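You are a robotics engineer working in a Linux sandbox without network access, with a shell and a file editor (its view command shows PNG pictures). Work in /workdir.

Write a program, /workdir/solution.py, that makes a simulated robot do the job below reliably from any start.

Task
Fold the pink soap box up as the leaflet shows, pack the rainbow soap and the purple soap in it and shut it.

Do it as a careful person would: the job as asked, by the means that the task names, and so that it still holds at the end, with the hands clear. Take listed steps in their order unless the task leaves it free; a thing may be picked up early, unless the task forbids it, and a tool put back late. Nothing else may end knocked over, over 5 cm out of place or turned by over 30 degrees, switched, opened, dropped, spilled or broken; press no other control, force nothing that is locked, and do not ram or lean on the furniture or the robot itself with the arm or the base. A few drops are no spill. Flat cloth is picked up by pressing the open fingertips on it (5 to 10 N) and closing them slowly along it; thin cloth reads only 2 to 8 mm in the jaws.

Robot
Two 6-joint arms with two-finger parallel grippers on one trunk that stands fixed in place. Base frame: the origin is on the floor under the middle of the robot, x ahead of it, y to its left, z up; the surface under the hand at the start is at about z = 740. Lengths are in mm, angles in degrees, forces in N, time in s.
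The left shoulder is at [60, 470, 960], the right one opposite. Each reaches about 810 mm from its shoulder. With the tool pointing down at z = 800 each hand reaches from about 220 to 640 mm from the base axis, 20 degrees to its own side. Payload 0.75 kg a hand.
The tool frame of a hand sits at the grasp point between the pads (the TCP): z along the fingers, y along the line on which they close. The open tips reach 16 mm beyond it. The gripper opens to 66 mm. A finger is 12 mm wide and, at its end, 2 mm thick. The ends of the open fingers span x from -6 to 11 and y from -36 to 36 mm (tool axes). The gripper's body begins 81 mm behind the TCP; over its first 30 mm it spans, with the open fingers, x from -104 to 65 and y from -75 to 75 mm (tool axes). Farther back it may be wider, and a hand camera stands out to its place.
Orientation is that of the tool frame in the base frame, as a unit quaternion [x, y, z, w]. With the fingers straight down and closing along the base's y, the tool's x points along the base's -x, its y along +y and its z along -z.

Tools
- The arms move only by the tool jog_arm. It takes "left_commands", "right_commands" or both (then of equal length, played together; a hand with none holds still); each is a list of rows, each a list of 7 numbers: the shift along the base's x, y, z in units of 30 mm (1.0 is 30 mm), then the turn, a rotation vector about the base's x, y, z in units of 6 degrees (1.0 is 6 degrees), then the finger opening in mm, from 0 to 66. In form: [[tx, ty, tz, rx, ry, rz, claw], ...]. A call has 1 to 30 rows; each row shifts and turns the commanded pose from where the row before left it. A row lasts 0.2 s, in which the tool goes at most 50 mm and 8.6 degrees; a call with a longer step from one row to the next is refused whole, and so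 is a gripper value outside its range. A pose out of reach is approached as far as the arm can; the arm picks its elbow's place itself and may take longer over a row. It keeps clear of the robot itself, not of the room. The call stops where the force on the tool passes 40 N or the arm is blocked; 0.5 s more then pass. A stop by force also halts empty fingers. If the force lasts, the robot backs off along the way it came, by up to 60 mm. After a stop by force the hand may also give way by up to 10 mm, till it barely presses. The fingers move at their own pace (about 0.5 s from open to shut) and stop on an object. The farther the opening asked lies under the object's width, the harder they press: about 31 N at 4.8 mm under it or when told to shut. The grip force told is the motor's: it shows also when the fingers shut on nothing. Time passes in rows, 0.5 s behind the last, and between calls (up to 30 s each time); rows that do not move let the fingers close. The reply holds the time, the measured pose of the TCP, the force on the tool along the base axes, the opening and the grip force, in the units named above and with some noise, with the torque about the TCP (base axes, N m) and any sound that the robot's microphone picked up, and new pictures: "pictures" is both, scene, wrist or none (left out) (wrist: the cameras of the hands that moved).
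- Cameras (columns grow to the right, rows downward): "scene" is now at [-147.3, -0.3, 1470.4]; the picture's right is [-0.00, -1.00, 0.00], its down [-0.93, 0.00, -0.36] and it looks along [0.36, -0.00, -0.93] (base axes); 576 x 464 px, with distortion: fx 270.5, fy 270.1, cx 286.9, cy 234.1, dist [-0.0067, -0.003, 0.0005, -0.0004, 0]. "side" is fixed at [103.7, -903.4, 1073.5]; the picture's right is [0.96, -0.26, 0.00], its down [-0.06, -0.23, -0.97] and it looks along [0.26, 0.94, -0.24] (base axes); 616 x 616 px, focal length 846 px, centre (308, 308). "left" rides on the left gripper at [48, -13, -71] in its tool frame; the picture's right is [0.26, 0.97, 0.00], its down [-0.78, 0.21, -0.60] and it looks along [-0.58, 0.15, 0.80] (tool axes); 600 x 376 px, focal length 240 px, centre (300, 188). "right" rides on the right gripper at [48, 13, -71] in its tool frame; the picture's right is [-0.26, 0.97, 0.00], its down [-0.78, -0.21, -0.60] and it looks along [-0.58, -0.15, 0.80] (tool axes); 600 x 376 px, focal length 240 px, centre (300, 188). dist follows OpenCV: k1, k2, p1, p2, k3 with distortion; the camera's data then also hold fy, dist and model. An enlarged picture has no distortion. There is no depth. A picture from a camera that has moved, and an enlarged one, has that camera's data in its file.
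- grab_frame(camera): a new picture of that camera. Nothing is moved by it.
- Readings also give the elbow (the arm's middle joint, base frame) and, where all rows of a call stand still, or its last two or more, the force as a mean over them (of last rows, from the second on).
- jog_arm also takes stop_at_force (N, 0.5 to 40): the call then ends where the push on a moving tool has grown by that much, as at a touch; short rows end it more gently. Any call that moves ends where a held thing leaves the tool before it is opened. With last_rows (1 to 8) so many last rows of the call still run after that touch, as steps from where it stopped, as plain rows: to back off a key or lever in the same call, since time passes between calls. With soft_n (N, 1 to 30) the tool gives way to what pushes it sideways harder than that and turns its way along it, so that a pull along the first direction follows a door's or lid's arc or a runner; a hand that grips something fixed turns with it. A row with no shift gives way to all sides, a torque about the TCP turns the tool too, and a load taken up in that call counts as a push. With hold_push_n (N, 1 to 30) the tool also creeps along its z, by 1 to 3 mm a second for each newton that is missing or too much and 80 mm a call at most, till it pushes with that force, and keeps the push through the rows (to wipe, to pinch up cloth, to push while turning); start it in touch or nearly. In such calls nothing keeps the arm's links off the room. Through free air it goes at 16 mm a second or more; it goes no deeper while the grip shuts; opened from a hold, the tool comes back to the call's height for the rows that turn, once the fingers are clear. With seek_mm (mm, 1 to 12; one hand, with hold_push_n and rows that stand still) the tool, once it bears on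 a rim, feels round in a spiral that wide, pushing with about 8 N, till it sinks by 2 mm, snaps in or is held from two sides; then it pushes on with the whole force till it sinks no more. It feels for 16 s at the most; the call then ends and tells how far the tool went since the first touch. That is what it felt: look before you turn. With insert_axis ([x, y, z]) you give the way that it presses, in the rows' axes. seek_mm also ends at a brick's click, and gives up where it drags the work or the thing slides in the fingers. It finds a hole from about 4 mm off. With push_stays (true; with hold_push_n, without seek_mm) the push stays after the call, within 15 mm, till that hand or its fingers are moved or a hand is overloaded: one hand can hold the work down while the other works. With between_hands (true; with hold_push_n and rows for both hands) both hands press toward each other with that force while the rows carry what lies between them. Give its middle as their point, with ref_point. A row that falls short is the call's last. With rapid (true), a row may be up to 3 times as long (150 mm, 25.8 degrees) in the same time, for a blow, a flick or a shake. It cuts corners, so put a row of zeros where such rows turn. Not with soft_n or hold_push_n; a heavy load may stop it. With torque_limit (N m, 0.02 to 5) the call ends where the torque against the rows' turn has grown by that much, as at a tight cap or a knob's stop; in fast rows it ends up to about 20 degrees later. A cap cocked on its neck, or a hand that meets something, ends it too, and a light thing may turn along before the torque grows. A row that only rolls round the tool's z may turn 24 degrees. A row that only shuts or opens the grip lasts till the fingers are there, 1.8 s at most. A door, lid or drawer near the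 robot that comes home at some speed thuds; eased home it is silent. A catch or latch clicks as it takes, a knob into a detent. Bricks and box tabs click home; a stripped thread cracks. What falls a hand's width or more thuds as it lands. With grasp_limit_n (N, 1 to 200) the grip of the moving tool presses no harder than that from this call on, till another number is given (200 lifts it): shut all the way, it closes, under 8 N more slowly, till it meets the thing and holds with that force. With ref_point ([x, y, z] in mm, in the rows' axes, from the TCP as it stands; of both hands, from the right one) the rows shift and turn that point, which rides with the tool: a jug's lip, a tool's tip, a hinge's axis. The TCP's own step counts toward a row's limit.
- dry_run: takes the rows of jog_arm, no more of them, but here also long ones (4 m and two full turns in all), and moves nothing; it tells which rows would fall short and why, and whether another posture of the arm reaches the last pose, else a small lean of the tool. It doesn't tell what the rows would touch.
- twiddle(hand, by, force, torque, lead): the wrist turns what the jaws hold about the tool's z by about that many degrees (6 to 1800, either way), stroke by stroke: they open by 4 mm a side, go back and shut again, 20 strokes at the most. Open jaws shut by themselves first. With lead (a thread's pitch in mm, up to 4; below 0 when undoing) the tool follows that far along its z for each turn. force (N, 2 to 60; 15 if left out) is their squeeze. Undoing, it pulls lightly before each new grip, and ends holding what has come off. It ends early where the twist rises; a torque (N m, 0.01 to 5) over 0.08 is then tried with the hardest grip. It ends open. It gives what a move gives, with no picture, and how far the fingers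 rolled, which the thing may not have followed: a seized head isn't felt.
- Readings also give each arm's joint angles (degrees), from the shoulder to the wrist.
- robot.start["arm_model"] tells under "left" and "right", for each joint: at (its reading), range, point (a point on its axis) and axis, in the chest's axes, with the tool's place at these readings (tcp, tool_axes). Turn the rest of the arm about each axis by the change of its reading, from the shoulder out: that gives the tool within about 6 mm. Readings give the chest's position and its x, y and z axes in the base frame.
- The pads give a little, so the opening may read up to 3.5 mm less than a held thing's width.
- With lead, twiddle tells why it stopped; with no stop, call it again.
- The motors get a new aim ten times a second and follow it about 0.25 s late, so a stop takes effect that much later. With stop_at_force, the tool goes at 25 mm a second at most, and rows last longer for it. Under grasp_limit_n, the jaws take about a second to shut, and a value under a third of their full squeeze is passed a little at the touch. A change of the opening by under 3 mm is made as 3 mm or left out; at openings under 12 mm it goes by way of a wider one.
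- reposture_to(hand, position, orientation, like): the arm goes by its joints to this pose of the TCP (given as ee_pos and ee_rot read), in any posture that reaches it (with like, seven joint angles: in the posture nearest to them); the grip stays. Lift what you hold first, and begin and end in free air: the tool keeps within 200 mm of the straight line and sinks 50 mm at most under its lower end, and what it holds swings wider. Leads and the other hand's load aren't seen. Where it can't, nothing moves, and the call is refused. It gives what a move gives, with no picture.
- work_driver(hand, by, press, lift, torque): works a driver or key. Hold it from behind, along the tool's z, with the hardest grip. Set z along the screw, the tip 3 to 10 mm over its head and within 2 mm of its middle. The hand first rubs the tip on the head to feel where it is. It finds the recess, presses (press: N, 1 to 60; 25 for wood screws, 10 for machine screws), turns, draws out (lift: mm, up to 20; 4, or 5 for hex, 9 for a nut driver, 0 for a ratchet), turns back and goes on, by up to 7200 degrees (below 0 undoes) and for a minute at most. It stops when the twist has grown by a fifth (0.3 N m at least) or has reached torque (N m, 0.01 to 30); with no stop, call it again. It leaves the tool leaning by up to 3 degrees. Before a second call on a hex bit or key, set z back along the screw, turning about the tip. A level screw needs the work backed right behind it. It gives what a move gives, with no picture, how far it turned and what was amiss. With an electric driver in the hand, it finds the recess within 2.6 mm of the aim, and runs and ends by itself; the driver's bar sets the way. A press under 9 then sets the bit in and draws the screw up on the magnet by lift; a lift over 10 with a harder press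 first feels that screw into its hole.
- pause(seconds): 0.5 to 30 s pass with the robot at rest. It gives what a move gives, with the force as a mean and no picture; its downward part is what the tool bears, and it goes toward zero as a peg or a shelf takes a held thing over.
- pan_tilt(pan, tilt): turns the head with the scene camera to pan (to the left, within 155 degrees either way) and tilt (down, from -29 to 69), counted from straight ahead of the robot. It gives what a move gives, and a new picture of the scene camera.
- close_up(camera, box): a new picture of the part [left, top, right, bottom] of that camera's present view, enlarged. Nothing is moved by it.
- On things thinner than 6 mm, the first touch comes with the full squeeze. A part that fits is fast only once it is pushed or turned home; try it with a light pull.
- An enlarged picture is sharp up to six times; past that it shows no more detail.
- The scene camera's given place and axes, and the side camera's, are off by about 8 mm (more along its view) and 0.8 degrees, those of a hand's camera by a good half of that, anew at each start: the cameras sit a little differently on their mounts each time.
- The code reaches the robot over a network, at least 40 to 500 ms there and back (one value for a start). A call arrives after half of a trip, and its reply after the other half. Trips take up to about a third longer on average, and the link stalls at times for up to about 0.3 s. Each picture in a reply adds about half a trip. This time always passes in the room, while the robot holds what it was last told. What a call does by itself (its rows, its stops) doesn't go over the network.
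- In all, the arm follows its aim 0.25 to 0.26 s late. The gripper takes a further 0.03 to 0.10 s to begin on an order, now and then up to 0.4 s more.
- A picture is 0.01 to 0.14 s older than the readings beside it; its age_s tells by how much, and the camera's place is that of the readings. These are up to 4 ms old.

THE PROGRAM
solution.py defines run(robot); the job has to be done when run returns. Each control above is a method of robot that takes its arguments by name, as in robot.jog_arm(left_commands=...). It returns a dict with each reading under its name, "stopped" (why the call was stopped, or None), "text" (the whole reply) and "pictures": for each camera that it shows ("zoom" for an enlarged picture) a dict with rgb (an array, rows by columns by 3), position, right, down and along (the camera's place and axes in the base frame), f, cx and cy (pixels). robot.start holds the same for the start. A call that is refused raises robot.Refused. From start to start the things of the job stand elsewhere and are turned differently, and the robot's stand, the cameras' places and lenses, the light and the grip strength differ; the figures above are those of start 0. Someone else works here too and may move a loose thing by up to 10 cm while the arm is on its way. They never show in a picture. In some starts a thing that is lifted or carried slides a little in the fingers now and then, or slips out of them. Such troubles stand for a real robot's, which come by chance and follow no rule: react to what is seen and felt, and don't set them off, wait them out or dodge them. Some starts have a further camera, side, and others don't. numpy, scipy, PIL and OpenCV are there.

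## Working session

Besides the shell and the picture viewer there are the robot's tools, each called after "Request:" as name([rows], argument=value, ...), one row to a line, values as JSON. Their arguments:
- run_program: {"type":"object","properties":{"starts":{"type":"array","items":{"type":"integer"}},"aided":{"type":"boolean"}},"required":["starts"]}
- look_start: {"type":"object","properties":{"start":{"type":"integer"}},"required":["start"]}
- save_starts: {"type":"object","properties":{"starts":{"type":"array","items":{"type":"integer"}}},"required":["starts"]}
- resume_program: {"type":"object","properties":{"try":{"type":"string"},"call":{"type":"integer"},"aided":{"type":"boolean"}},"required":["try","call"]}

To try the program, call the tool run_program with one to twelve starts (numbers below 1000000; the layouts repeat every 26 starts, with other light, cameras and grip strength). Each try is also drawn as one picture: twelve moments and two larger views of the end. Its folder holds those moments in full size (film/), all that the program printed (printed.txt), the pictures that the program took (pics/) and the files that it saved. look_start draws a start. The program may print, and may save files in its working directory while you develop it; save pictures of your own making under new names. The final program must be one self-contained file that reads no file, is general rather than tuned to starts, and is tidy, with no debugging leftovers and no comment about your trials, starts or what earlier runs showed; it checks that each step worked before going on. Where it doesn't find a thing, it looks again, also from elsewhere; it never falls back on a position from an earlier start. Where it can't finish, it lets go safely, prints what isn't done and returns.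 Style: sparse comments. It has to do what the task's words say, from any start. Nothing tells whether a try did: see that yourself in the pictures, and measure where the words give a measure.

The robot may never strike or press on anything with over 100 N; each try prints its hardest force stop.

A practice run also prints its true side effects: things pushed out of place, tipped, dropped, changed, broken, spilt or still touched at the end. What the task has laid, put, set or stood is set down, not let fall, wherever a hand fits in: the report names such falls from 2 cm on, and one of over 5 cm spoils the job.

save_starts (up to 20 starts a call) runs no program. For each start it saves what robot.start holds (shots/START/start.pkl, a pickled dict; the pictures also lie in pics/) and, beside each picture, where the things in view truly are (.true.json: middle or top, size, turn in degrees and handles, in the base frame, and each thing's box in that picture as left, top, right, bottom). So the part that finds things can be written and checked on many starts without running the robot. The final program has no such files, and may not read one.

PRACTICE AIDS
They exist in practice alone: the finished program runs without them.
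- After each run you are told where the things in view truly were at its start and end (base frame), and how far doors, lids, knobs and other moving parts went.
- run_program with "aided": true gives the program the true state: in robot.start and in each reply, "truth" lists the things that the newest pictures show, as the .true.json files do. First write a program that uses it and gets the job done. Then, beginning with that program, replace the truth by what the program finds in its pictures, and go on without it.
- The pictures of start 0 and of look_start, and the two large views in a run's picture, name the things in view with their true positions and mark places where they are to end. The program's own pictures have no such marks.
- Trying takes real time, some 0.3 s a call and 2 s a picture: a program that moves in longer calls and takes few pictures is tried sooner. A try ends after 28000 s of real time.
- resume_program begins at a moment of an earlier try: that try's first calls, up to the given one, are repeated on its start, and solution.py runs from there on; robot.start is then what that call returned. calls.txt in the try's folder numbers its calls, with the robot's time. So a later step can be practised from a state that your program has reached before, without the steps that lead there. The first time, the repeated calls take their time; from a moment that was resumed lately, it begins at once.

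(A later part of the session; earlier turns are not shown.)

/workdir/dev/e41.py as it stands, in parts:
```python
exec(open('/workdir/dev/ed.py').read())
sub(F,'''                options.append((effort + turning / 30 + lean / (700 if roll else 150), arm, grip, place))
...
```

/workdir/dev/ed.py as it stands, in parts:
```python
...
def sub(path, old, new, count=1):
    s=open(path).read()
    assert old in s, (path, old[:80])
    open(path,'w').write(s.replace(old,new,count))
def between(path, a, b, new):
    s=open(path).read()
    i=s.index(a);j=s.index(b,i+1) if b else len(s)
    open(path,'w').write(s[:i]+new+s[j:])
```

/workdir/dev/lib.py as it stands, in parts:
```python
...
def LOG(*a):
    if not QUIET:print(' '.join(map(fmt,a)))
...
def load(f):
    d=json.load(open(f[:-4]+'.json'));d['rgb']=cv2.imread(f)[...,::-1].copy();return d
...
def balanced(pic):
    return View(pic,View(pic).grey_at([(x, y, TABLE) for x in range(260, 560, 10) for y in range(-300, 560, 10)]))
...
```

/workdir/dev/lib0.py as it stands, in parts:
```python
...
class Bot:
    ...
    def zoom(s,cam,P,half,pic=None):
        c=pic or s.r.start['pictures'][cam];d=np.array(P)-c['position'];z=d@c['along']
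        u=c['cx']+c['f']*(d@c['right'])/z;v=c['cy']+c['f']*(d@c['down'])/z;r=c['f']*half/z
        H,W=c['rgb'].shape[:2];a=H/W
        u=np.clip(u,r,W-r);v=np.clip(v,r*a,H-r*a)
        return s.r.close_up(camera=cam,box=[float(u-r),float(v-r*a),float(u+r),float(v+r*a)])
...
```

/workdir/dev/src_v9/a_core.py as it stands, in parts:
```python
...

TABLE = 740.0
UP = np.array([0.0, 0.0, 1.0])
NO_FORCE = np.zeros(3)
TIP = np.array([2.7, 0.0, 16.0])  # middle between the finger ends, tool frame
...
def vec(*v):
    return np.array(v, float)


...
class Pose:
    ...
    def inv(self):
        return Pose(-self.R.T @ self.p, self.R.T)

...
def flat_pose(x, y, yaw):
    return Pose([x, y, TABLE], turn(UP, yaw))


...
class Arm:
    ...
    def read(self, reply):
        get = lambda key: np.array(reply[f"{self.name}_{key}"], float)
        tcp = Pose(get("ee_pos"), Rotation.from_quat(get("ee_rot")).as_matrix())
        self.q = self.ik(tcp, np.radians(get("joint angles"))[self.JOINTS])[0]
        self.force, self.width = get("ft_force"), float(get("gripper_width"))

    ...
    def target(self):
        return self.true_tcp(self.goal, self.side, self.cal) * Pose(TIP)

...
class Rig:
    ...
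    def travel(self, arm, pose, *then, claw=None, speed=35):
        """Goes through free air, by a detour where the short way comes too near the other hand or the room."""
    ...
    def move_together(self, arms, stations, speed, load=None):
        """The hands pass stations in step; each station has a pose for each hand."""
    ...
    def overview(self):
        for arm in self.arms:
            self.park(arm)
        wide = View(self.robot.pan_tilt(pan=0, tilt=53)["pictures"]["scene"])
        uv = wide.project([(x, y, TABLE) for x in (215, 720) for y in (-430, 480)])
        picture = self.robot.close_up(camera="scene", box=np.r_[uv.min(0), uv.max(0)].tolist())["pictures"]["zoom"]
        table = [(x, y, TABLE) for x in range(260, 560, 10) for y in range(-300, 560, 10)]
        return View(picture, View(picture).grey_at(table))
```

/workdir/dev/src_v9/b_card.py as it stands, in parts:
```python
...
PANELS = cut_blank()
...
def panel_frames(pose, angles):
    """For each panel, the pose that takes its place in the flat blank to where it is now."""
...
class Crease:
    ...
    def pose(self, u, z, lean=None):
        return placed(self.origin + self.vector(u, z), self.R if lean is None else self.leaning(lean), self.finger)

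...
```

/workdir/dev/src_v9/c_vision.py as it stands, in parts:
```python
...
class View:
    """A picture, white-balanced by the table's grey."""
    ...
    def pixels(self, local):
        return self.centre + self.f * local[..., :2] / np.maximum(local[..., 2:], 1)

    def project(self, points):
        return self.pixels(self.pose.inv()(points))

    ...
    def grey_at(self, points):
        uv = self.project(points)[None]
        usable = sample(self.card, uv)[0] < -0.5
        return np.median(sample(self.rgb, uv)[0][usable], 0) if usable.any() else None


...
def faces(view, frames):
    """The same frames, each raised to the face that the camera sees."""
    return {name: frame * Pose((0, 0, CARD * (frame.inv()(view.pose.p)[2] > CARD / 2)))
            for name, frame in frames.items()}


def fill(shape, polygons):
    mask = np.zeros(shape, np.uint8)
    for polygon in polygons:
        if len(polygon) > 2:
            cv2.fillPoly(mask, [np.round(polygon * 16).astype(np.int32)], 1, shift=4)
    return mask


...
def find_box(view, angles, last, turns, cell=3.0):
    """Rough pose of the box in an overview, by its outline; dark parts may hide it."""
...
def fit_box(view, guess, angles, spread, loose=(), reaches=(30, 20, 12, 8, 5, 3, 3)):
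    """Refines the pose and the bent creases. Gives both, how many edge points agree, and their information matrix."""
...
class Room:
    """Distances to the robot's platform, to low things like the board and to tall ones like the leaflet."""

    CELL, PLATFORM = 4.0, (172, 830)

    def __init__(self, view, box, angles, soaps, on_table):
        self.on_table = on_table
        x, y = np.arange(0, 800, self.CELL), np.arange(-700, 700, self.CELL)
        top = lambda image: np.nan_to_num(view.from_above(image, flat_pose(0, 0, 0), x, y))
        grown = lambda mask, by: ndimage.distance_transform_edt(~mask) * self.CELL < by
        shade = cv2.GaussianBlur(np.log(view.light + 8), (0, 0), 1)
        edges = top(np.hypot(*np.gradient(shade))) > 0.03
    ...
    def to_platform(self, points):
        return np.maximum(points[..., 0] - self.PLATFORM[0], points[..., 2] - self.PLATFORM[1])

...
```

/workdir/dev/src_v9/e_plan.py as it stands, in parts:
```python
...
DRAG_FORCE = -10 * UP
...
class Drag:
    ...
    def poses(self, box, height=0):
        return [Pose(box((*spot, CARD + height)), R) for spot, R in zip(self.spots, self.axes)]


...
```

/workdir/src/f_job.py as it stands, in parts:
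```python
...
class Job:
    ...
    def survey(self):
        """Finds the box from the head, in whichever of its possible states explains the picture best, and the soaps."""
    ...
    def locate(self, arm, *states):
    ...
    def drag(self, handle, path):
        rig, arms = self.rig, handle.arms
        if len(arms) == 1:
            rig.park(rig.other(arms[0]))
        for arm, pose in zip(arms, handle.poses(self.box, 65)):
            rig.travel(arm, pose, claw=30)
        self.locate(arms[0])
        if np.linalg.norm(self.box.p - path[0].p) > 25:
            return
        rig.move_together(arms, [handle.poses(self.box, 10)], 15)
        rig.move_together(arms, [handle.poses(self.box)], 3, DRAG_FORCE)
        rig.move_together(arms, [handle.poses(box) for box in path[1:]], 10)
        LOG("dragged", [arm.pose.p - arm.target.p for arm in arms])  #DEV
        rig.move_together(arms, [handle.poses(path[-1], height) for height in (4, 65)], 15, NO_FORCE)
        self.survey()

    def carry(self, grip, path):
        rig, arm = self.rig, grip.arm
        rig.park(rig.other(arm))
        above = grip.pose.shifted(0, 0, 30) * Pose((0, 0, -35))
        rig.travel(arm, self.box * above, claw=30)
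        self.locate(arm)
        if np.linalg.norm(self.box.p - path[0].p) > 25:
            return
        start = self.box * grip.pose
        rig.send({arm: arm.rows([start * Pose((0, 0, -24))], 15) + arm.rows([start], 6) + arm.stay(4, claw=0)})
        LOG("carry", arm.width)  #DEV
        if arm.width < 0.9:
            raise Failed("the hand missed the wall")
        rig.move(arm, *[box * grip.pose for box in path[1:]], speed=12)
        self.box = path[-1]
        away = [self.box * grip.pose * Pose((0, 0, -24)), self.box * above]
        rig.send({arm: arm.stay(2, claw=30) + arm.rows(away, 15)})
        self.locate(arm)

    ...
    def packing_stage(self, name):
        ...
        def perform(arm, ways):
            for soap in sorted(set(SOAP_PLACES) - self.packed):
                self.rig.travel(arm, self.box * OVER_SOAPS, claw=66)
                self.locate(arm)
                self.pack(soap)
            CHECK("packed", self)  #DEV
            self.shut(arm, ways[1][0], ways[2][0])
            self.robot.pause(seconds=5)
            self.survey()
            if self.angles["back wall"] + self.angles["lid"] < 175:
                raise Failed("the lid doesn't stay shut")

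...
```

View /workdir/runs/100_start274/film.png

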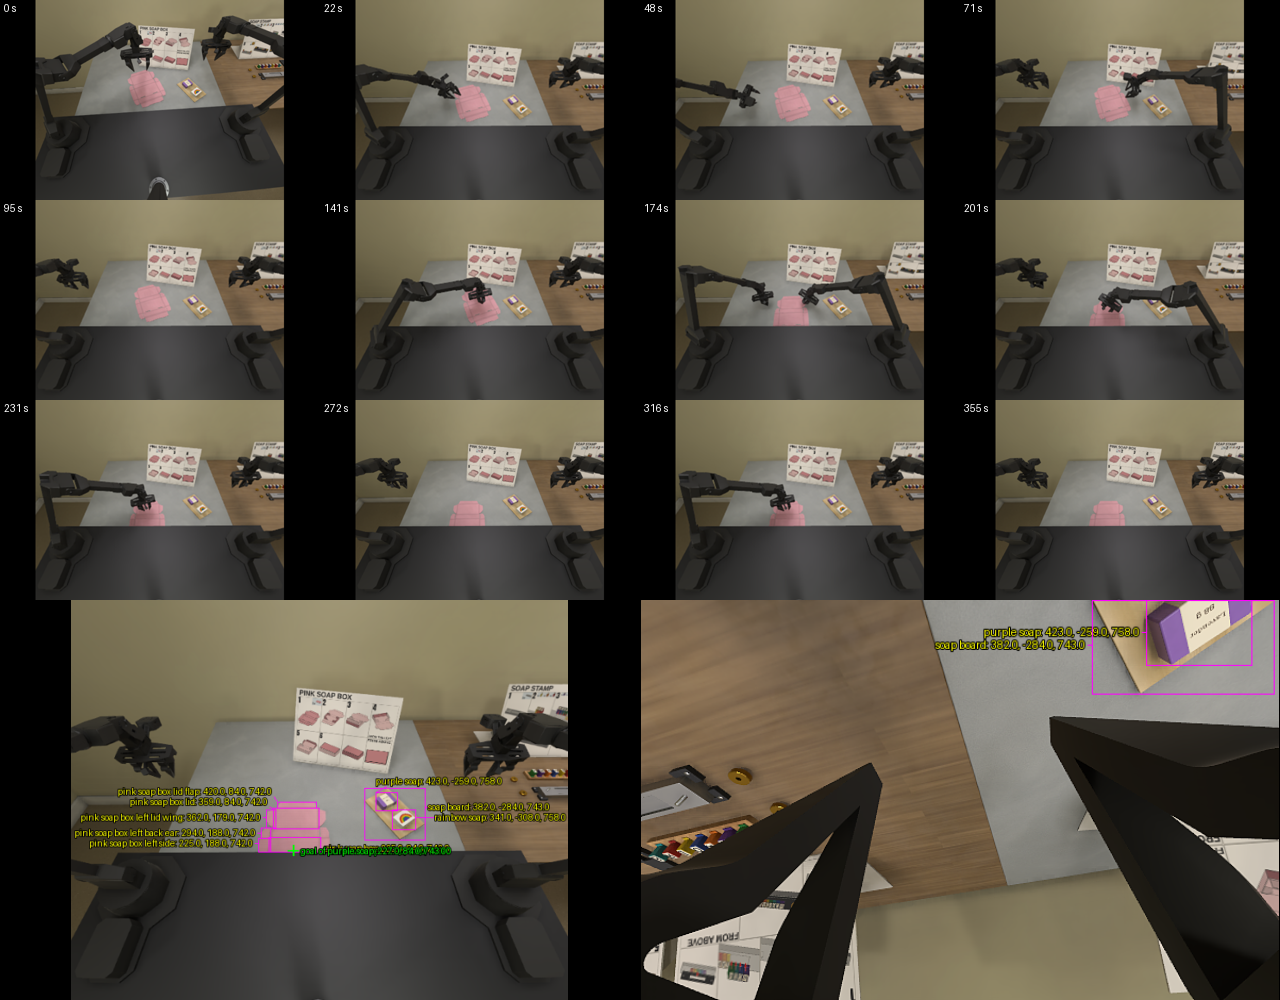

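```bash
cd /workdir && sed -n 1,150p src/c_vision.py; sed -n 1,60p src/b_card.py
```

```text
FITS = []  #DEV
def sample(image, uv):
    uv = uv.astype(np.float32)
    return cv2.remap(image.astype(np.float32), uv[..., 0], uv[..., 1], cv2.INTER_LINEAR, borderValue=(np.nan,) * 4)


def chroma(rgb):
    r, g, b = np.moveaxis(np.log(rgb + 8), -1, 0)
    return r + b - 2 * g, r - b


class View:
    """A picture, white-balanced by the table's grey."""

    def __init__(self, picture, grey=None):
        self.rgb, self.f = picture["rgb"], picture["f"]
        self.centre = vec(picture["cx"], picture["cy"]) - 0.5
        axes = np.stack([picture["right"], picture["down"], picture["along"]], 1)
        self.pose = Pose(picture["position"], Rotation.from_matrix(axes).as_matrix())
        smooth = cv2.GaussianBlur(self.rgb * np.float32(1 if grey is None else 150 / grey), (0, 0), 0.7)
        self.light = smooth.mean(2)
        self.red = smooth[..., 0] + smooth[..., 2] - 2 * smooth[..., 1]
        self.magenta, self.warm = chroma(cv2.blur(smooth, (3, 3)))
        least = np.interp(self.rgb[..., 0], (225, 250), (0.15, 0.06))  # overexposed card is paler
        self.pink = (self.magenta > least) & (self.warm > 0.03) & (self.light > 35)
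        self.card = np.where(self.pink, 1.0, np.where(self.light < 70, 0.0, -1.0))

    def hide_fingers(self, hand, opening):
        """The fingers mirror the card's colour."""
        points = hand_points(round(opening), 999)
        points = points[(points[:, 2] > -90) & (points[:, 0] < 29) & (np.abs(points[:, 1]) < 70)]
        hulls = [cv2.convexHull(self.project(hand(points[points[:, 1] * s >= 0])).astype(np.float32)) for s in (1, -1)]
        hidden = (cv2.dilate(fill(self.light.shape, hulls), np.ones((9, 9))) > 0) & (self.light < 85)
        self.light[hidden] = self.pink[hidden] = self.card[hidden] = 0

    def hide_soap(self, top):
        corners = top(np.array(list(product((-0.55, 0.55), (-0.55, 0.55), (0, -1.1)))) * SOAP)
        hidden = fill(self.light.shape, [cv2.convexHull(self.project(corners).astype(np.float32))]) > 0
        self.light[hidden] = self.pink[hidden] = self.card[hidden] = 0

    def pixels(self, local):
        return self.centre + self.f * local[..., :2] / np.maximum(local[..., 2:], 1)

    def project(self, points):
        return self.pixels(self.pose.inv()(points))

    def from_above(self, image, plane, x, y):
        """The picture as it falls on a grid in a plane."""
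        return sample(image, self.project(plane(np.stack([*np.meshgrid(x, y, indexing="ij"), 0 * np.outer(x, y)], -1))))

    def grey_at(self, points):
        uv = self.project(points)[None]
        usable = sample(self.card, uv)[0] < -0.5
        return np.median(sample(self.rgb, uv)[0][usable], 0) if usable.any() else None


def finger_corners(view, light, mount):
    """The two end corners of each open finger, from a picture with a light ground behind them."""
    found = []
    for y in (-33, 33):
        uv = view.pixels(mount.inv()(TIP + [[5, y, 0], [-5, y, 0], [0, y, -16]]))
        u, v = uv[:2].mean(0).astype(int) - 50
        patch = cv2.resize(light[v:v + 100, u:u + 100], None, fx=4, fy=4, interpolation=cv2.INTER_CUBIC)
        dark, bright = np.percentile(patch, [5, 65])
        _, labels, stats, _ = cv2.connectedComponentsWithStats((patch < dark + 0.45 * (bright - dark)).astype(np.uint8))
        points = (np.argwhere(labels == 1 + stats[1:, 4].argmax())[:, ::-1] + 0.5) / 4 - 0.5 + (u, v)
        along = unit(uv[0] - uv[1])
        out = vec(along[1], -along[0])
        out *= np.sign(out @ (uv[0] - uv[2]))
        for direction in (out + 0.9 * along, out - 0.3 * along):
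            reach = points @ direction
            found.append(points[reach > reach.max() - 0.25].mean(0))
    return np.array(found)


def faces(view, frames):
    """The same frames, each raised to the face that the camera sees."""
    return {name: frame * Pose((0, 0, CARD * (frame.inv()(view.pose.p)[2] > CARD / 2)))
            for name, frame in frames.items()}


def fill(shape, polygons):
    mask = np.zeros(shape, np.uint8)
    for polygon in polygons:
        if len(polygon) > 2:
            cv2.fillPoly(mask, [np.round(polygon * 16).astype(np.int32)], 1, shift=4)
    return mask


def facing(view, box, angles):
    """The surfaces that are turned toward the camera, each with its panel and that panel's frame in camera axes."""
    return [(index, frame, outline, normal, kind)
            for index, (name, frame) in enumerate(panel_frames(view.pose.inv() * box, angles).items())
            for outline, normal, kind in surfaces(name) if frame.R @ normal @ frame(outline[0]) < -1e-3]


def silhouette(view, box, angles):
    """Where the picture would be pink."""
    nearest, pink = np.zeros(view.light.shape), np.zeros(view.light.shape, bool)
    for _, frame, outline, normal, kind in facing(view, box, angles):
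        outline, normal = frame(outline), frame.R @ normal
        found = cv2.findNonZero(fill(pink.shape, [view.pixels(outline[outline[:, 2] > 15])]))
        if found is not None:
            u, v = found.reshape(-1, 2).T
            nearness = ((np.c_[u, v] - view.centre) @ normal[:2] / view.f + normal[2]) / (normal @ outline[0])
            front = nearness > nearest[v, u]
            nearest[v[front], u[front]], pink[v[front], u[front]] = nearness[front], kind == "pink"
    return pink


def explained(view, box, angles):
    return view.card[silhouette(view, box, angles)].sum()


def likeliest_angle(view, box, angles, name, candidates):
    """The crease's angle that best explains where the picture is pink. Ties go to the angle expected."""
    expected = angles.get(name, 0)
    return max(candidates, key=lambda a: explained(view, box, {**angles, name: a}) - 4 * abs(a - expected))


def outline_match(view, box, angles):
    """The share of the model's outline, where the robot doesn't hide it, that has card inside and none outside."""
    around = lambda mask, size: cv2.dilate(mask.astype(np.uint8), np.ones((size, size))) > 0
    outside = around(~around(silhouette(view, box, angles), 5), 5)
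    outline = around(outside, 3) & around(~outside, 3) & ~around(view.card == 0, 9)
    return (around(view.card > 0, 11) & around(view.card < 0, 11))[outline].sum() / (outline.sum() + 1)


def find_box(view, angles, last, turns, cell=3.0):
    """Rough pose of the box in an overview, by its outline; dark parts may hide it."""
    x, y, half = np.arange(0, 800, cell), np.arange(-600, 600, cell), int(250 / cell)
    top = np.pad(np.nan_to_num(view.from_above(view.card, flat_pose(0, 0, 0), x, y)), half)
    best, near = (0.0, None), last.p[:2]
    for yaw in last.yaw + np.arange(-turns, turns, 3):
        polygons = []
        for name, face in faces(view, panel_frames(flat_pose(*near, yaw), angles)).items():
            rays = face(PANELS[name].rim) - view.pose.p
            on_table = view.pose.p + rays * (TABLE - view.pose.p[2]) / rays[:, 2:]
            polygons.append((on_table[:, :2] - near)[:, ::-1] / cell + half)
        shape = fill((2 * half + 1,) * 2, polygons).astype(np.float32)
        match = cv2.matchTemplate(top, 2 * shape - cv2.dilate(shape, np.ones((9, 9))), cv2.TM_CCORR) / shape.sum()
        i, j = np.unravel_index(match.argmax(), match.shape)
        if match[i, j] > best[0]:
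            best = (match[i, j], flat_pose(x[i], y[j], yaw))
    LOG("find_box", best[0], best[1] and (*best[1].p[:2], best[1].yaw))  #DEV
    return best[1] if best[0] > 0.3 else None




# The blank in its own frame: x along the box, y toward the lid, origin under the middle of the floor.
CARD = 2.9
SOAP = vec(64, 50, 24)


def mirrored(*half):
    return list(half) + [(-x, y) for x, y in half[::-1]]


def traced(corners, spacing=4):
    return np.concatenate([np.linspace(a, b, int(np.linalg.norm(b - a) / spacing) + 2)[:-1]
                           for a, b in zip(corners, np.roll(corners, -1, 0))])


class Panel:
    def __init__(self, parent, crease, outward, corners):
        self.parent, self.crease, self.out = parent, vec(*crease, CARD / 2), vec(*outward, 0)
        self.axis = cross(self.out, UP)
        self.corners = np.c_[corners, np.zeros(len(corners))]
        self.length = ((self.corners - self.crease) @ self.out).max()
        self.rim = traced(self.corners, 8)


def cut_blank():
    panels = {
        "floor": Panel(None, (0, 0), (0, 1), mirrored((86.5, 51.5), (86.5, -51.5))),
        "front wall": Panel("floor", (0, -51.5), (0, -1), mirrored((87, -51.5), (87, -88))),
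        "wall top": Panel("front wall", (0, -88), (0, -1), mirrored((84, -88), (84, -94.5))),
        "inner wall": Panel("wall top", (0, -94.5), (0, -1), mirrored(
            (83.5, -94.5), (81.1, -127.8), (65.1, -127.8), (63.3, -130.4), (31.9, -130.4), (30.2, -127.8))),
        "back wall": Panel("floor", (0, 51.5), (0, 1), mirrored((86.5, 87.6), (86.5, 51.5))),
        "lid": Panel("back wall", (0, 87.6), (0, 1), mirrored((82.5, 180.5), (82.5, 87.6))),
        "lid flap": Panel("lid", (0, 180.5), (0, 1), mirrored((65.8, 208.1), (77.3, 180.5)))}
    for hand, s in (("left", -1), ("right", 1)):
        panels[f"{hand} side"] = Panel("floor", (86.5 * s, 0), (s, 0), vec(s, 1) * [
            (86.5, 48.2), (122.7, 48.2), (122.7, -48.2), (86.5, -48.2)])
        panels[f"{hand} lid wing"] = Panel("lid", (82.3 * s, 140), (s, 0), vec(s, 1) * [
            (82.3, 173.5), (110.4, 163.1), (110.4, 124.6), (103.2, 110.4), (95.3, 100), (82.3, 93.6)])
        for end, t in (("front", -1), ("back", 1)):
            panels[f"{hand} {end} ear"] = Panel(f"{hand} side", (105 * s, 48.2 * t), (0, t), vec(s, t) * [
                (90.1, 48.2), (90.1, 92.6), (111, 92.6), (120.9, 73), (120.9, 48.2)])
    return panels


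PANELS = cut_blank()


@lru_cache
def surfaces(name):
    """A panel's surfaces as outline, normal and kind."""
    corners = PANELS[name].corners
    joined = [panel for other, panel in PANELS.items() if panel.parent and name in (other, panel.parent)]
    found = [(corners, -UP, "pink"), (corners + CARD * UP, UP, "pink")]
    for a, b in zip(corners, np.roll(corners, -1, 0)):
        normal, strip = cross(unit(b - a), UP), np.array([a, b, b + CARD * UP, a + CARD * UP])
        bent = any(np.abs((strip - panel.crease) @ panel.out).max() < 1 for panel in joined)
        found.append((strip, normal * np.sign(normal @ (a - corners.mean(0))), "pink" if bent else "cut"))
    if name == "floor":
```

```bash
cd /workdir && cat > dev/drags.py <<'E'
import re,glob,sys
for f in sorted(sum([glob.glob(f'/workdir/runs/{r}_start*/log.txt') for r in sys.argv[1:]],[])):
    L=open(f).read().split('\n')
    for i,l in enumerate(L):
        if ' slide [[[' in l:
            d=next((x for x in L[i+1:i+8] if 'dragged' in x),None)
            if not d: continue
            s=next((x for x in L[i+1:i+14] if 'survey' in x),'')
            print(f.split('/')[-2][4:],re.sub(r'\s+',' ',l.split('slide ')[1]),'|',re.sub(r'\s+',' ',d.split('dragged ')[1]),re.sub(r'\s+',' ',s.split(' at ')[-1]))
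E
python3 dev/drags.py 093 094 100 | cut -c1-190
```

```text
start0 [[[-92 140] [92 140]] 20] [[253 43.5 -102] [300 -20.0 -51.8]] 6 | [[1.8 3.9 1.9] [ 0.5 -3.2 3.4]] [297. 6. -63. 0.]
start0 [[[-92 140] [92 140]] 20] [[291 7.9 -63.3] [300 -20.0 -53.3]] 3 | [[3.4 6.7 2.1] [-2.5 0.8 3.6]] [302. -13. -57. 0.]
start1 [[[0 0]] 20] [[339 182 150] [320 200 150]] 3 | [[ 0.5 1.6 -2.2]] [322. 196. 151. 0.]
start1 [[[-104 -62] [-92 140]] 20] [[323 194 151] [260 140 -149]] 8 | [[-1.6 3.4 -2.3] [-1.4 -5. -0.7]] [ 302. 189. -172. 0.]
start1 [[[0 130]] 20] [[303 187 -173] [360 220 -173]] 5 | [[-4.9 0.7 -2.2]] [ 353. 216. -170. 0.]
start1 [[[-104 -62] [92 140]] 20] [[355 213 -170] [300 180 -150]] 5 | [[ 1.4 3.3 -2.7] [-0.3 -2. -0. ]] [ 314. 181. -154. 0.]
start14 [[[0 0]] 20] [[398 51.4 -71.0] [360 -20.0 -71.0]] 5 | [[9.5 8.1 2.3]] [369. -17. -70. 0.]
start14 [[[-92 140] [92 140]] 20] [[370 -17.7 -69.1] [340 160 -149]] 13 | [[6.8 9.3 0.7] [ 6.1 -3.1 0.6]] [ 324. 132. -136. 0.]
start16 [[[0 0]] 20] [[296 154 6.1] [340 180 6.1]] 4 | [[-5.8 -3.7 -0.3]] [348. 177. 7. 0.]
start19 [[[0 0]] 20] [[392 98.2 -57.4] [340 -40.0 -57.4]] 9 | [[11.7 6. 0.6]] [350. -37. -56. 0.]
start21 [[[-104 -62] [92 140]] 20] [[383 67.3 -114] [360 160 -154]] 8 | [[-2.1 1.9 0.1] [ 5.9 -7.4 -0.3]] [ 374. 142. -147. 0.]
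start22 [[[0 0]] 20] [[386 123 -18.8] [340 120 -18.8]] 4 | [[ 5.3 2.2 -0.1]] [340. 124. -20. 0.]
start22 [[[92 140] [104 -62]] 20] [[347 123 -20.2] [340 100 -10.2]] 3 | [[1.7 6. 0. ] [-11.1 4.7 0.8]] [340. 114. -15. 0.]
start22 [[[92 140] [104 -62]] 20] [[346 113 -15.0] [340 100 -5.0]] 3 | [[ 2. 2.2 -0. ] [-5.4 -1.2 0.9]] [340. 110. -8. 0.]
start22 [[[0 0]] 20] [[346 108 -8.5] [400 140 -8.5]] 4 | [[-6.3 -4.1 -0.1]] [396. 139. -6. 0.]
start22 [[[92 140] [-104 -62]] 20] [[402 136 -6.4] [360 160 23.6]] 5 | [[2.3 0.9 0.4] [-1.4 -4.8 1.2]] [364. 159. 18. 0.]
start24 [[[92 140] [104 -62]] 20] [[355 100 -32.1] [300 60.0 27.9]] 8 | [[ 1.2 1.9 -0.5] [ 6.9 -6.1 0.7]] [311. 81. 13. 0.]
start24 [[[0 0]] 20] [[312 79.8 13.3] [400 160 13.3]] 6 | [[-5.1 -2.8 0. ]] [385. 140. 16. 0.]
start24 [[[92 140] [-104 -62]] 20] [[387 139 16.7] [360 160 26.7]] 3 | [[ 1.6 0.3 -0.9] [ 5.1 -4.3 1.5]] [371. 151. 23. 0.]
start3 [[[-104 -62] [92 140]] 20] [[395 171 -180] [340 180 -150]] 5 | [[ 3.5 1.5 -0. ] [-4.6 -1.4 0.9]] [ 352. 176. -158. 0.]
start6 [[[0 0]] 20] [[320 243 8.0] [320 200 8.0]] 4 | [[ 1.7 4.6 -0.3]] [333. 203. 7. 0.]
start106 [[[-104 -62] [92 140]] 20] [[366 109 -121] [360 160 -151]] 4 | [[-4.3 -4.1 -1.1] [-1.3 -8.1 -0.3]] [ 369. 143. -146. 0.]
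start108 [[[92 140] [-104 -62]] 20] [[392 172 -10.8] [360 160 29.2]] 6 | [[ 0.5 1. -0.5] [-2.6 -1.4 0.3]] [369. 161. 19. 0.]
start108 [[[92 140] [-104 -62]] 20] [[368 157 19.0] [360 160 29.0]] 2 | [[-3. 2.4 -0.5] [-4.3 0.7 0.3]] [361. 160. 26. 0.]
start108 [[[0 0]] 20] [[362 155 26.4] [340 160 26.4]] 3 | [[ 0.9 3.3 -0.7]] [342. 160. 26. 0.]
start111 [[[0 0]] 20] [[325 119 7.8] [380 160 7.8]] 5 | [[-5.8 -6.4 -0.6]] [381. 152. 9. 0.]
start111 [[[92 140] [-104 -62]] 20] [[374 155 8.9] [340 160 28.9]] 4 | [[ 3.9 0.4 -1.4] [-2.7 -3. 0.7]] [354. 154. 22. 0.]
start113 [[[-92 140] [92 140]] 20] [[321 50.7 -88.0] [340 160 -148]] 9 | [[ 9.2 11.3 -1.2] [ 1.7 -6.6 -0.8]] [ 329. 131. -134. 0.]
start116 [[[0 130]] 20] [[374 241 171] [400 220 171]] 3 | [[-2.7 1.3 1.2]] [394. 222. 173. 0.]
start116 [[[-104 -62] [92 140]] 20] [[402 220 172] [360 160 -158]] 5 | [[2.1 1.6 1.1] [-5.8 -4.5 -0.4]] [ 356. 168. -162. 0.]
start117 [[[0 130]] 20] [[330 232 -122] [280 220 -122]] 4 | [[ 2.4 5.4 -1.6]] [ 292. 220. -125. 0.]
start117 [[[0 130]] 20] [[292 226 -125] [280 200 -125]] 3 | [[5.5 7.3 0. ]] [ 282. 196. -126. 0.]
start117 [[[-92 140] [92 140]] 20] [[282 202 -126] [300 200 -146]] 2 | [[ 8.1 14.1 -0.3] [ 1.9 -3.2 -0.1]] [ 301. 192. -142. 0.]
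start119 [[[0 0]] 20] [[352 90.5 -9.5] [400 140 -9.5]] 4 | [[-7.9 -1.8 -0.3]] [387. 128. -8. 0.]
start119 [[[92 140] [-104 -62]] 20] [[391 125 -8.3] [360 160 21.7]] 5 | [[ 2.6 0.5 -1.1] [-4. -1.4 0.8]] [368. 148. 12. 0.]
start119 [[[92 140] [-104 -62]] 20] [[372 146 11.6] [360 160 21.6]] 2 | [[ 2.4 1.4 -0.7] [-7.3 -3.6 0.6]] [361. 154. 18. 0.]
start121 [[[-92 140] [92 140]] 20] [[379 94.5 -97.1] [340 180 -147]] 7 | [[ 2.1 8.3 -0.3] [ 1.3 -7.6 -3.6]] [ 338. 153. -133. 0.]
start121 [[[-104 -62] [92 140]] 20] [[334 150 -132] [340 180 -152]] 3 | [[-3.9 0.8 -0.8] [ 5.4 -7.7 -1.1]] [ 349. 174. -147. 0.]
start122 [[[-92 140] [92 140]] 20] [[276 105 -79.2] [300 200 -149]] 9 | [[ 5.7 10.6 0.6] [ 5.3 -5.9 0.2]] [ 285. 172. -138. 0.]
start122 [[[-92 140] [92 140]] 20] [[289 173 -138] [300 200 -148]] 2 | [[1.5 3.9 0.4] [ 9. -9.7 0. ]] [ 298. 193. -145. 0.]
start124 [[[0 130]] 20] [[326 252 -142] [320 160 -142]] 6 | [[5.3 5.7 1.2]] [ 327. 168. -144. 0.]
start259 [[[0 0]] 20] [[377 94.0 -6.9] [400 140 -6.9]] 4 | [[-5.9 0. -0.7]] [399. 137. -6. 0.]
start259 [[[92 140] [-104 -62]] 20] [[399 134 -5.1] [360 160 24.9]] 5 | [[ 3.8 3.2 -0.7] [-5.3 -1.5 0.4]] [367. 153. 19. 0.]
start261 [[[-104 -62] [-92 140]] 20] [[336 182 150] [260 140 -150]] 7 | [[-2.3 2.2 -1.9] [ 0.6 -4.9 -0.7]] [ 300. 180. -171. 0.]
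start261 [[[0 130]] 20] [[298 178 -170] [360 220 -170]] 5 | [[-4.6 3.3 -1.7]] [ 355. 217. -168. 0.]
start261 [[[-104 -62] [92 140]] 20] [[353 215 -167] [320 180 -147]] 4 | [[-2.4 6.4 -2.3] [-6.4 -1.9 -0.1]] [ 328. 184. -151. 0.]
start263 [[[-104 -62] [92 140]] 20] [[395 172 -180] [340 180 -150]] 5 | [[1.1 3.3 0.2] [-2.6 -3.5 0.4]] [ 354. 175. -157. 0.]
start272 [[[0 130]] 20] [[373 241 171] [400 220 171]] 3 | [[-1.2 1.8 1.9]] [393. 225. 173. 0.]
start272 [[[-104 -62] [92 140]] 20] [[401 222 173] [360 160 -157]] 5 | [[3.3 3.9 1.3] [-4.3 1.8 -0.3]] [ 358. 169. -162. 0.]
start274 [[[0 0]] 20] [[398 51.2 -70.9] [360 -20.0 -70.9]] 5 | [[10.5 7.2 1.6]] [369. -16. -70. 0.]
start274 [[[-104 -62] [92 140]] 20] [[369 -16.6 -69.5] [360 160 -150]] 11 | [[-13.5 -13.7 -3. ] [ 4.8 -6.6 0.5]] [225. 84. -90. 0.]
start276 [[[0 0]] 20] [[295 155 6.1] [340 180 6.1]] 4 | [[-8.3 -6.3 -0. ]] [345. 173. 7. 0.]
start279 [[[0 0]] 20] [[392 97.3 -57.6] [340 -40.0 -57.6]] 9 | [[8.9 7.7 0.9]] [352. -32. -56. 0.]
start281 [[[-104 -62] [92 140]] 20] [[383 67.5 -114] [360 160 -154]] 8 | [[-2.1 3.3 -0.4] [ 5.1 -5.4 -0.6]] [ 371. 145. -147. 0.]
start283 [[[-104 -62] [-92 140]] 20] [[351 163 151] [300 120 -159]] 7 | [[ 3.8 -1.3 0.9] [ 4.1 -5. 0.6]] [ 319. 139. -170. 0.]
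start283 [[[0 130]] 20] [[320 131 -170] [380 220 -170]] 6 | [[-2.9 -0.4 0.4]] [ 370. 209. -167. 0.]
start283 [[[-104 -62] [92 140]] 20] [[366 204 -166] [360 160 -156]] 4 | [[4.2 5.8 1.6] [-6.8 0.4 0.6]] [ 359. 167. -157. 0.]
start284 [[[92 140] [104 -62]] 20] [[353 99.8 -32.2] [300 60.0 27.8]] 8 | [[ 2.2 -2.1 -0.6] [ 8.4 -6.5 0.8]] [313. 78. 14. 0.]
start284 [[[0 0]] 20] [[312 76.5 13.9] [400 160 13.9]] 6 | [[-6.3 -3.9 -0.3]] [390. 143. 17. 0.]
start284 [[[92 140] [-104 -62]] 20] [[392 141 17.4] [360 160 27.4]] 3 | [[-1.3 1. -0.7] [ 6.5 -5.4 1.1]] [372. 154. 25. 0.]
```

```bash
cd /workdir && ls runs/100_start274/pics | grep zoom.png | head; cat > dev/t32.py <<'E'
exec(open('/workdir/dev/lib.py').read())
f=sorted(glob.glob('/workdir/runs/100_start274/pics/*zoom.png'))[3]
v=balanced(load(f));print(f,v.rgb.shape)
im=np.dstack([(v.card+1)*127]*3).astype(np.uint8)
box=flat_pose(225,84,-90)
o=np.ascontiguousarray(v.rgb[...,::-1]);to=v.pose.inv()
for name, face in faces(v, panel_frames(box, {})).items():
    rim = (to * face)(PANELS[name].rim)
    cv2.polylines(o, [np.round(v.pixels(rim) * 16).astype(np.int32)], True, (0, 255, 0), 1, cv2.LINE_AA, 4)
cv2.imwrite('/workdir/dev/m.png',np.hstack([o,im]))
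print(np.percentile(v.light[-30:],[5,50,95]))
E
python3 dev/t32.py
```

```text
004_zoom.png
053_zoom.png
064_zoom.png
079_zoom.png
092_zoom.png
104_zoom.png
116_zoom.png
128_zoom.png
140_zoom.png
/workdir/runs/100_start274/pics/079_zoom.png (461, 576, 3)
[46.4 65.8 82.4]
```

View /workdir/dev/m.png

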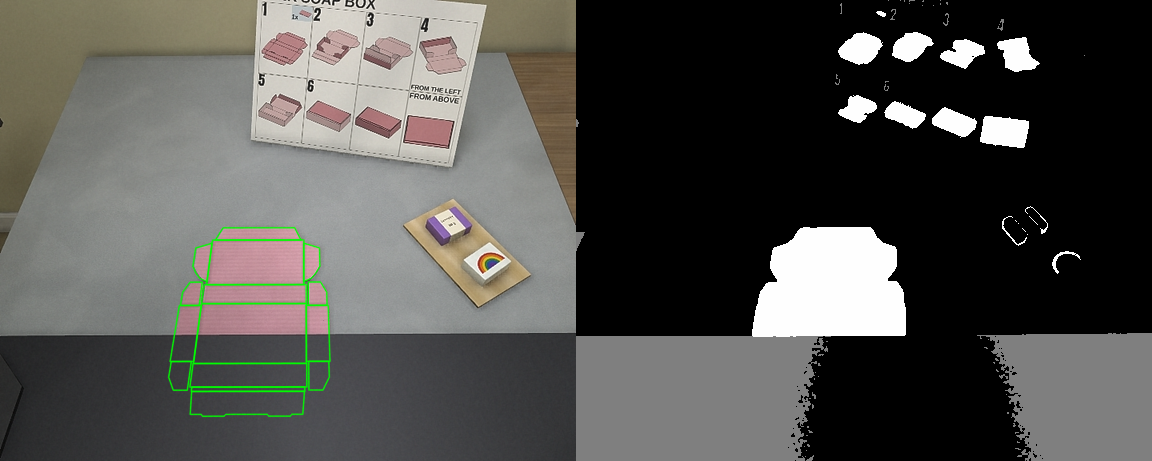

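```bash
cd /workdir && cat > dev/t33.py <<'E'
exec(open('/workdir/dev/lib.py').read())
out=[]
for d in sorted(glob.glob('/workdir/runs/099_*')+glob.glob('/workdir/runs/100_*')):
    f=sorted(glob.glob(d+'/pics/*zoom.png'))[-1]
    v=balanced(load(f));r=[]
    for y in (-300,250):
        u,w=v.project([(172,y,830)])[0]
        col=v.light[:,int(u)-3:int(u)+3].mean(1);k=int(w)-40+np.argmin(col[int(w)-38:int(w)+42]-col[int(w)-42:int(w)+38])
        r+= [round(k-w)]
    out.append((*r,round(np.percentile(v.light[-60:],99))))
print(out, v.project([(172,0,830),(192,0,830)]))
E
python3 dev/t33.py
```

```text
[(-13, -9, 82), (-5, 0, 82), (-10, -6, 78), (-5, -3, 83), (-7, -6, 87), (-5, -5, 88), (-12, -11, 86), (1, 3, 78), (-5, -9, 80), (1, 2, 80), (-1, 4, 76), (-2, -2, 79), (-9, 0, 82), (-7, -3, 84), (-6, -2, 79), (-13, -14, 77), (-24, -23, 87), (-8, -11, 77), (-6, -6, 83), (-4, -6, 83), (-6, -10, 80), (-8, -8, 82), (-9, -3, 77), (-8, -6, 79)] [[304.2 340.1]
 [304.2 326.9]]
```

```bash
cd /workdir && cat > dev/e42.py <<'E'
exec(open('/workdir/dev/ed.py').read())
between(F,'''        for arm, pose in zip(arms, handle.poses(self.box, 65)):''','''    def carry(self''','''        # The fingers creep on the card, so a turn is made in short legs.
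        for leg in np.array_split(np.arange(1, len(path)), (len(path) + 2) // 4 if handle.turns else 1):
            for arm, pose in zip(arms, handle.poses(self.box, 65)):
                rig.travel(arm, pose, claw=30)
            self.locate(arms[0])
            if np.linalg.norm(self.box.p - path[leg[0] - 1].p) > 25:
                return
            rig.move_together(arms, [handle.poses(self.box, 10)], 15)
            rig.move_together(arms, [handle.poses(self.box)], 3, DRAG_FORCE)
            rig.move_together(arms, [handle.poses(path[k]) for k in leg], 10)
            LOG("dragged", [arm.pose.p - arm.target.p for arm in arms], (*path[leg[-1]].p[:2], path[leg[-1]].yaw))  #DEV
            rig.move_together(arms, [handle.poses(path[leg[-1]], height) for height in (4, 65)], 15, NO_FORCE)
            self.survey()

''')
sub(C,'''    def hide_fingers(self, hand, opening):''','''    def hide(self, mask):
        self.light[mask] = self.pink[mask] = self.card[mask] = 0

    def hide_platform(self):
        edge = self.project([(PLATFORM[0] + 45, 0, PLATFORM[1])])[0, 1]
        self.hide((np.arange(len(self.light))[:, None] > edge) & (self.light < 105) & ~self.pink)

    def hide_fingers(self, hand, opening):''')
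sub(C,'''        hidden = (cv2.dilate(fill(self.light.shape, hulls), np.ones((9, 9))) > 0) & (self.light < 85)
        self.light[hidden] = self.pink[hidden] = self.card[hidden] = 0
''','''        self.hide((cv2.dilate(fill(self.light.shape, hulls), np.ones((9, 9))) > 0) & (self.light < 85))
''')
sub(C,'''        hidden = fill(self.light.shape, [cv2.convexHull(self.project(corners).astype(np.float32))]) > 0
        self.light[hidden] = self.pink[hidden] = self.card[hidden] = 0
''','''        self.hide(fill(self.light.shape, [cv2.convexHull(self.project(corners).astype(np.float32))]) > 0)
''')
sub(C,'''    CELL, PLATFORM = 4.0, (172, 830)''','''    CELL = 4.0''')
sub(C,'''points[..., 0] - self.PLATFORM[0], points[..., 2] - self.PLATFORM[1]''','''points[..., 0] - PLATFORM[0], points[..., 2] - PLATFORM[1]''')
sub(A,'''TABLE = 740.0
''','''TABLE = 740.0
PLATFORM = 172, 830  # x and z of the front edge of the robot's platform
''')
sub(A,'''        return View(picture, View(picture).grey_at(table))''','''        view = View(picture, View(picture).grey_at(table))
        view.hide_platform()
        return view''')
E
cat dev/ed.py; python3 dev/e42.py && sed -n '/def drag/,/def carry/p' src/f_job.py | tail -5; cat > dev/t32.py <<'E'
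exec(open('/workdir/dev/lib.py').read())
f=sorted(glob.glob('/workdir/runs/100_start274/pics/*zoom.png'))[3]
v=balanced(load(f));v.hide_platform()
b=find_box(v,{},flat_pose(369,-16,-70),180)
b,_,n,_=fit_box(v,b,{},vec(10,10,1,.1,.1,5),{},(8,5,3));print(b.p,b.yaw,n)
E
python3 dev/t32.py; grep -A12 "^#5[89][0-9] pressed" runs/100_start268/log.txt | cut -c1-260; grep -B8 -A12 "lie right" runs/100_start261/log.txt | cut -c1-200
```

```text
A,B,C,D,E,F=['/workdir/src/'+n+'.py' for n in ('a_core','b_card','c_vision','d_calib','e_plan','f_job')]
def sub(path, old, new, count=1):
    s=open(path).read()
    assert old in s, (path, old[:80])
    open(path,'w').write(s.replace(old,new,count))
def between(path, a, b, new):
    s=open(path).read()
    i=s.index(a);j=s.index(b,i+1) if b else len(s)
    open(path,'w').write(s[:i]+new+s[j:])
            LOG("dragged", [arm.pose.p - arm.target.p for arm in arms], (*path[leg[-1]].p[:2], path[leg[-1]].yaw))  #DEV
            rig.move_together(arms, [handle.poses(path[leg[-1]], height) for height in (4, 65)], 15, NO_FORCE)
            self.survey()

    def carry(self, grip, path):
find_box 0.72 [225.0 84.0 -91.0]
[226.2  82.2 738.2] -89.76945578927379 170
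#593 pressed -3.8 [-6.9  6.8 13.9] | 
#601 find_box 0.34 [423 21.0 54.4]
#601 find_box 0.47 [399 39.0 54.4]
#601 find_box 0.57 [375 39.0 21.4]
#601 find_box 0.83 [375 45.0 3.4]
#601 find_box 1.2 [375 54.0 -2.6]
#601 find_box 1.1 [378 54.0 -5.6]
#601 states [[1385 7.8 30.0] [2130 22.0 29.8] [3385 63.6 24.0] [4756 81.7 19.1] [5280 81.3 93.8] [5294 81.3 93.0]]
#601 soap rainbow soap 77 [ 333.4 -461.5  767. ] 11.0
#601 soap purple soap 71 [363.7 131.3 767. ] 88.0
#601 survey {BW:86.3 LBE:89.2 RBE:89.2} err [-15.   -0.3   0.3] at [388.  53.  -4.   0.]
#601 TROUBLE the lid doesn't stay shut | 
#606 find_box 0.34 [420 24.0 53.3]
#508 locate right [[96 0.94] [93 0.93]] [-0.1 -0.1] {}  |  err [-2.9 -1.1 -0.8]
#512 soap purple soap 25 [414.2  44.1 766.9] 85.2 | err [-2.8 -1.9 -0.1] -0.76
#514 locate right [[76 1.00] [78 0.99]] [1.8 0.3] {}  |  err [-2.  -1.8 -0.6]
#514 grip 0.08 right 27.0 -37.6
#516 soap rainbow soap 20 [ 292.3 -189.4  767. ] -59.0 | err [-2.7 -1.4 -3. ] -1.00
#518 soap grip 49.3
#521 locate right [[64 1.00] [65 0.94]] [-0.9 -0.7] {}  |  err [-2.9 -2.5 -0.5]
#525 soap rainbow soap 55 [346.5  53.4 766.9] -92.5
#525 TROUBLE the rainbow soap doesn't lie right in the box | 
#531 find_box 0.87 [387 45.0 -4.5]
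#531 find_box 0.72 [417 147 52.5]
#531 find_box 0.84 [402 162 46.5]
#531 find_box 0.84 [378 147 -13.5]
#531 find_box 0.91 [387 189 7.5]
#531 find_box 0.94 [396 192 -1.5]
#531 states [[8336 2.2 6.6] [5014 55.3 0] [4984 61.0 0] [5551 57.1 40.2] [4705 98.3 83.7] [4401 98.5 112]]
#531 soap rainbow soap 15 [351.2  52.1 767. ] -92.0
#531 soap purple soap 8 [415.3  44.4 767. ] 86.0
#531 survey err [ 0.9 -1.8  0.4]
#531 plan soaps and lid here 0.22 there [380.   20.   -3.6] 0.36 0.13
#531 do soaps and lid [385.9  44.2  -3.6] 0.22 right [[[[27 180] 90] None] [90 None] [-90 None]]
```

```bash
cd /workdir && sed -i 's/self.angles\["lid"\] < 175:/self.angles["lid"] < 171:/' src/f_job.py; grep -B22 -A3 "^#311 STOP" runs/100_start259/log.txt | cut -c1-200; echo; grep -B16 -A3 "^#312 STOP" runs/100_start284/log.txt | cut -c1-200; echo; grep -B10 -A2 "^#457 STOP" runs/100_start276/log.txt | cut -c1-260
```

```text
#249 press right [  0.9   2.9 -24.3] [ 0.2 -2.8 24.3]
#250 press right [  0.9   2.9 -28.5] [ 0.1 -2.  34.5]
#251 press right [  0.9   2.9 -26.2] [-1.2 -2.5 27.7]
#253 press right [  1.4   4.6 -28.2] [-2.5 -3.4 26.3]
#254 press right [  1.4   4.6 -31.1] [-2.8 -6.7 31.8]
#255 press right [  1.8   5.7 -31.1] [-1.5 -4.7 31.2]
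#255 pressed [-2.4  0.4] [ 1.  13.4 15.7] |  {WT:65.1} | [-4.2  6.4] 11 | [-5.   8.9] 12 | [-5.9 12.2] 12 | [-7.8 16. ] 11 | [-12.1  22.8] 9
#262 pried [-12.1  22.8] 24.6 |  {WT:63.8 FW:42.6}
#267 locate left [[81 0.95] [83 0.95]] [0.6 0.1] {front wall:24.4} [[28188 24.4] [28188 24.4] [28188 24.4]] |  {WT:61.8 FW:20.4} err [ 0.9  0.6 -0.6]
#271 swing [-3.8  0.3] |  {WT:60.2 BW:1.2 FW:86.0 LFE:92.1 RFE:94.7 RS:77.8}
#273 over [-3.8  0.3] |  {FW:87.6 LFE:94.4 RFE:97.1} at [343. 138. 162.   0.]
#277 locate left [[31 0.63] [107 1.00]] [-0.1 -2. ] {front wall:51.1} [[25507 51.1] [25396 49.9] [25450 50.1]] |  {LFE:84.9 FW:49.4 RFE:83.9} err [ 0.8 -0.4  0.1]
#277 == curled t 646 real 1058
#280 press right [  0.   0. -14.] [ 3.   7.5 13.2]
#281 press right [  0.    0.  -24.1] [ 7.  16.1 22.8]
#285 [[62 31] [34 51]] -0.11 0.69 -1.4 26.6 |  {BW:0.10}
#289 [[42 30] [14 51]] -1.3 2.1 0.90 26.5 |  {WT:63.8 FW:53.0}
#293 [[28 30] [0 55]] 0.52 -0.95 -1.6 25.0 |  {WT:74.5 FW:57.6}
#297 [[17 31] [-11 58]] -0.32 2.9 0.20 25.2 |  {WT:71.7 FW:63.7}
#301 [[8 31] [-20 58]] 2.7 5.2 -1.3 25.2 |  {WT:62.4 FW:73.9}
#305 [[4 31] [-25 54]] -0.69 7.3 -0.01 23.6 |  {WT:59.9 FW:84.1 LFE:89.3 RFE:91.6}
#309 [[4 28] [-27 46]] 0.00 9.5 -1.4 24.7 |  {IW:3.3 WT:65.2 LFE:90.4}
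#311 STOP stopped in row 4 (left hand): the force on the tool passed its limit at 48 N (the readings True
#312 TROUBLE stopped in row 4 (left hand): the force on the tool passed its limit at 48 N (the readings are from after the stop); the commanded pose is now the measured one |  {IW:1.9 WT:63.8 FW:90.7 
#316 LAG left [-6.  -0.5 -4.2]
#319 find_box 1.1 [342 138 162]

#265 press right [  1.9   4.4 -29. ] [ -7.2 -10.3  29.8]
#266 press right [  2.3   5.5 -29. ] [-4.  -8.5 31.6]
#266 pressed [-3.5  0.4] [ 2.8 13.  12.6] |  {WT:66.7} | [-5.1  7.5] 12 | [-6.1 10.7] 12 | [-7.3 13.8] 12 | [-9.4 18.1] 10 | [-11.9  22.1] 10 | [-15.5  25.9] 8
#274 pried [-15.5  25.9] 24.6 |  {FW:49.5}
#279 locate left [[80 0.50] [79 0.49]] [0. 0.] {front wall:47}  |  {WT:64.4 FW:24.5} err [1.3 1.3 0. ]
#281 locate left [[92 0.84] [92 0.90]] [-0.8  0.3] {front wall:40.6} [[17770 40.6] [17770 40.6] [17770 40.6]] |  err [0.5 1.6 0. ]
#282 == curled t 668 real 1074
#285 press right [  0.   0. -14.] [-1.   0.9 15. ]
#286 press right [  0.    0.  -24.4] [ 5.2 11.2 23.5]
#287 press right [  0.    0.  -27.3] [ 5.3 10.7 26.5]
#291 [[62 31] [34 51]] -0.15 -0.32 -1.6 29.8 |  {FW:18.3}
#293 [[42 30] [14 51]] -0.83 -1.8 0.70 29.6 | 
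#296 [[28 30] [0 55]] 0.38 -0.55 -1.4 29.8 |  {WT:74.3 FW:36.0}
#300 [[17 31] [-11 58]] 1.5 1.6 0.00 29.0 |  {IW:-2.4 WT:106 FW:45.9}
#304 [[8 31] [-20 58]] 3.8 3.4 -0.70 31.4 |  {IW:-6.8 WT:112 FW:56.3 LFE:101 RFE:102 LS:83.3 RS:82.9}
#308 [[4 31] [-25 54]] -4.5 7.7 -3.0 27.5 |  {IW:-3.1 WT:102 FW:75.9 RFE:104 LS:89.2 RS:89.0}
#312 STOP stopped in row 4 (left hand): the force on the tool passed its limit at 45 N (the readings True
#313 press right [  0.    0.  -27.3] [ 1.8 -0.9 32.8]
#313 TROUBLE stopped in row 4 (left hand): the force on the tool passed its limit at 45 N (the readings are from after the stop); the commanded pose is now the measured one |  {IW:-0.20 WT:110 FW:47.5
#318 LAG right [-2.9  1.6 -7.3]

#440 press right [  1.9   3.5 -32.4] [-2.5 -6.5 34.4]
#441 press right [  1.9   3.5 -29.7] [ 1.1  1.9 35.3]
#442 press right [  1.9   3.5 -26.9] [ -6.3 -10.9  26.6]
#443 press right [  3.    5.6 -26.9] [-0.7 -2.6 33. ]
#444 press right [  3.    5.6 -25.5] [ -6.1 -11.1  30.1]
#445 press right [  3.8   7.1 -25.5] [-4.5 -9.3 34. ]
#446 press right [  3.8   7.1 -22.5] [-12.7 -20.4  30.8]
#447 press right [  3.8   7.1 -17.3] [-11.1 -19.3  23.4]
#447 pressed [-3.  1.] [ 3.1 19.8 16.5] |  | [-4.1  6.5] 17 | [-4.3  7. ] 17 | [-4.9  9.3] 18 | [-5.9 12.3] 17 | [-8.1 16.3] 16 | [-10.7  19.4] 12
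#455 pried [-10.7  19.4] 19.9 |  {RLW:55.3}
#457 STOP stopped in row 6 (right hand): the force on the tool passed its limit at 40 N (the reading True
#457 TROUBLE stopped in row 6 (right hand): the force on the tool passed its limit at 40 N (the readings are from after the stop); the commanded pose is now the measured one |  {RLW:23.8} at [467.  81.  63.   0.]
#464 find_box 1.2 [459 81.0 61.8]
```

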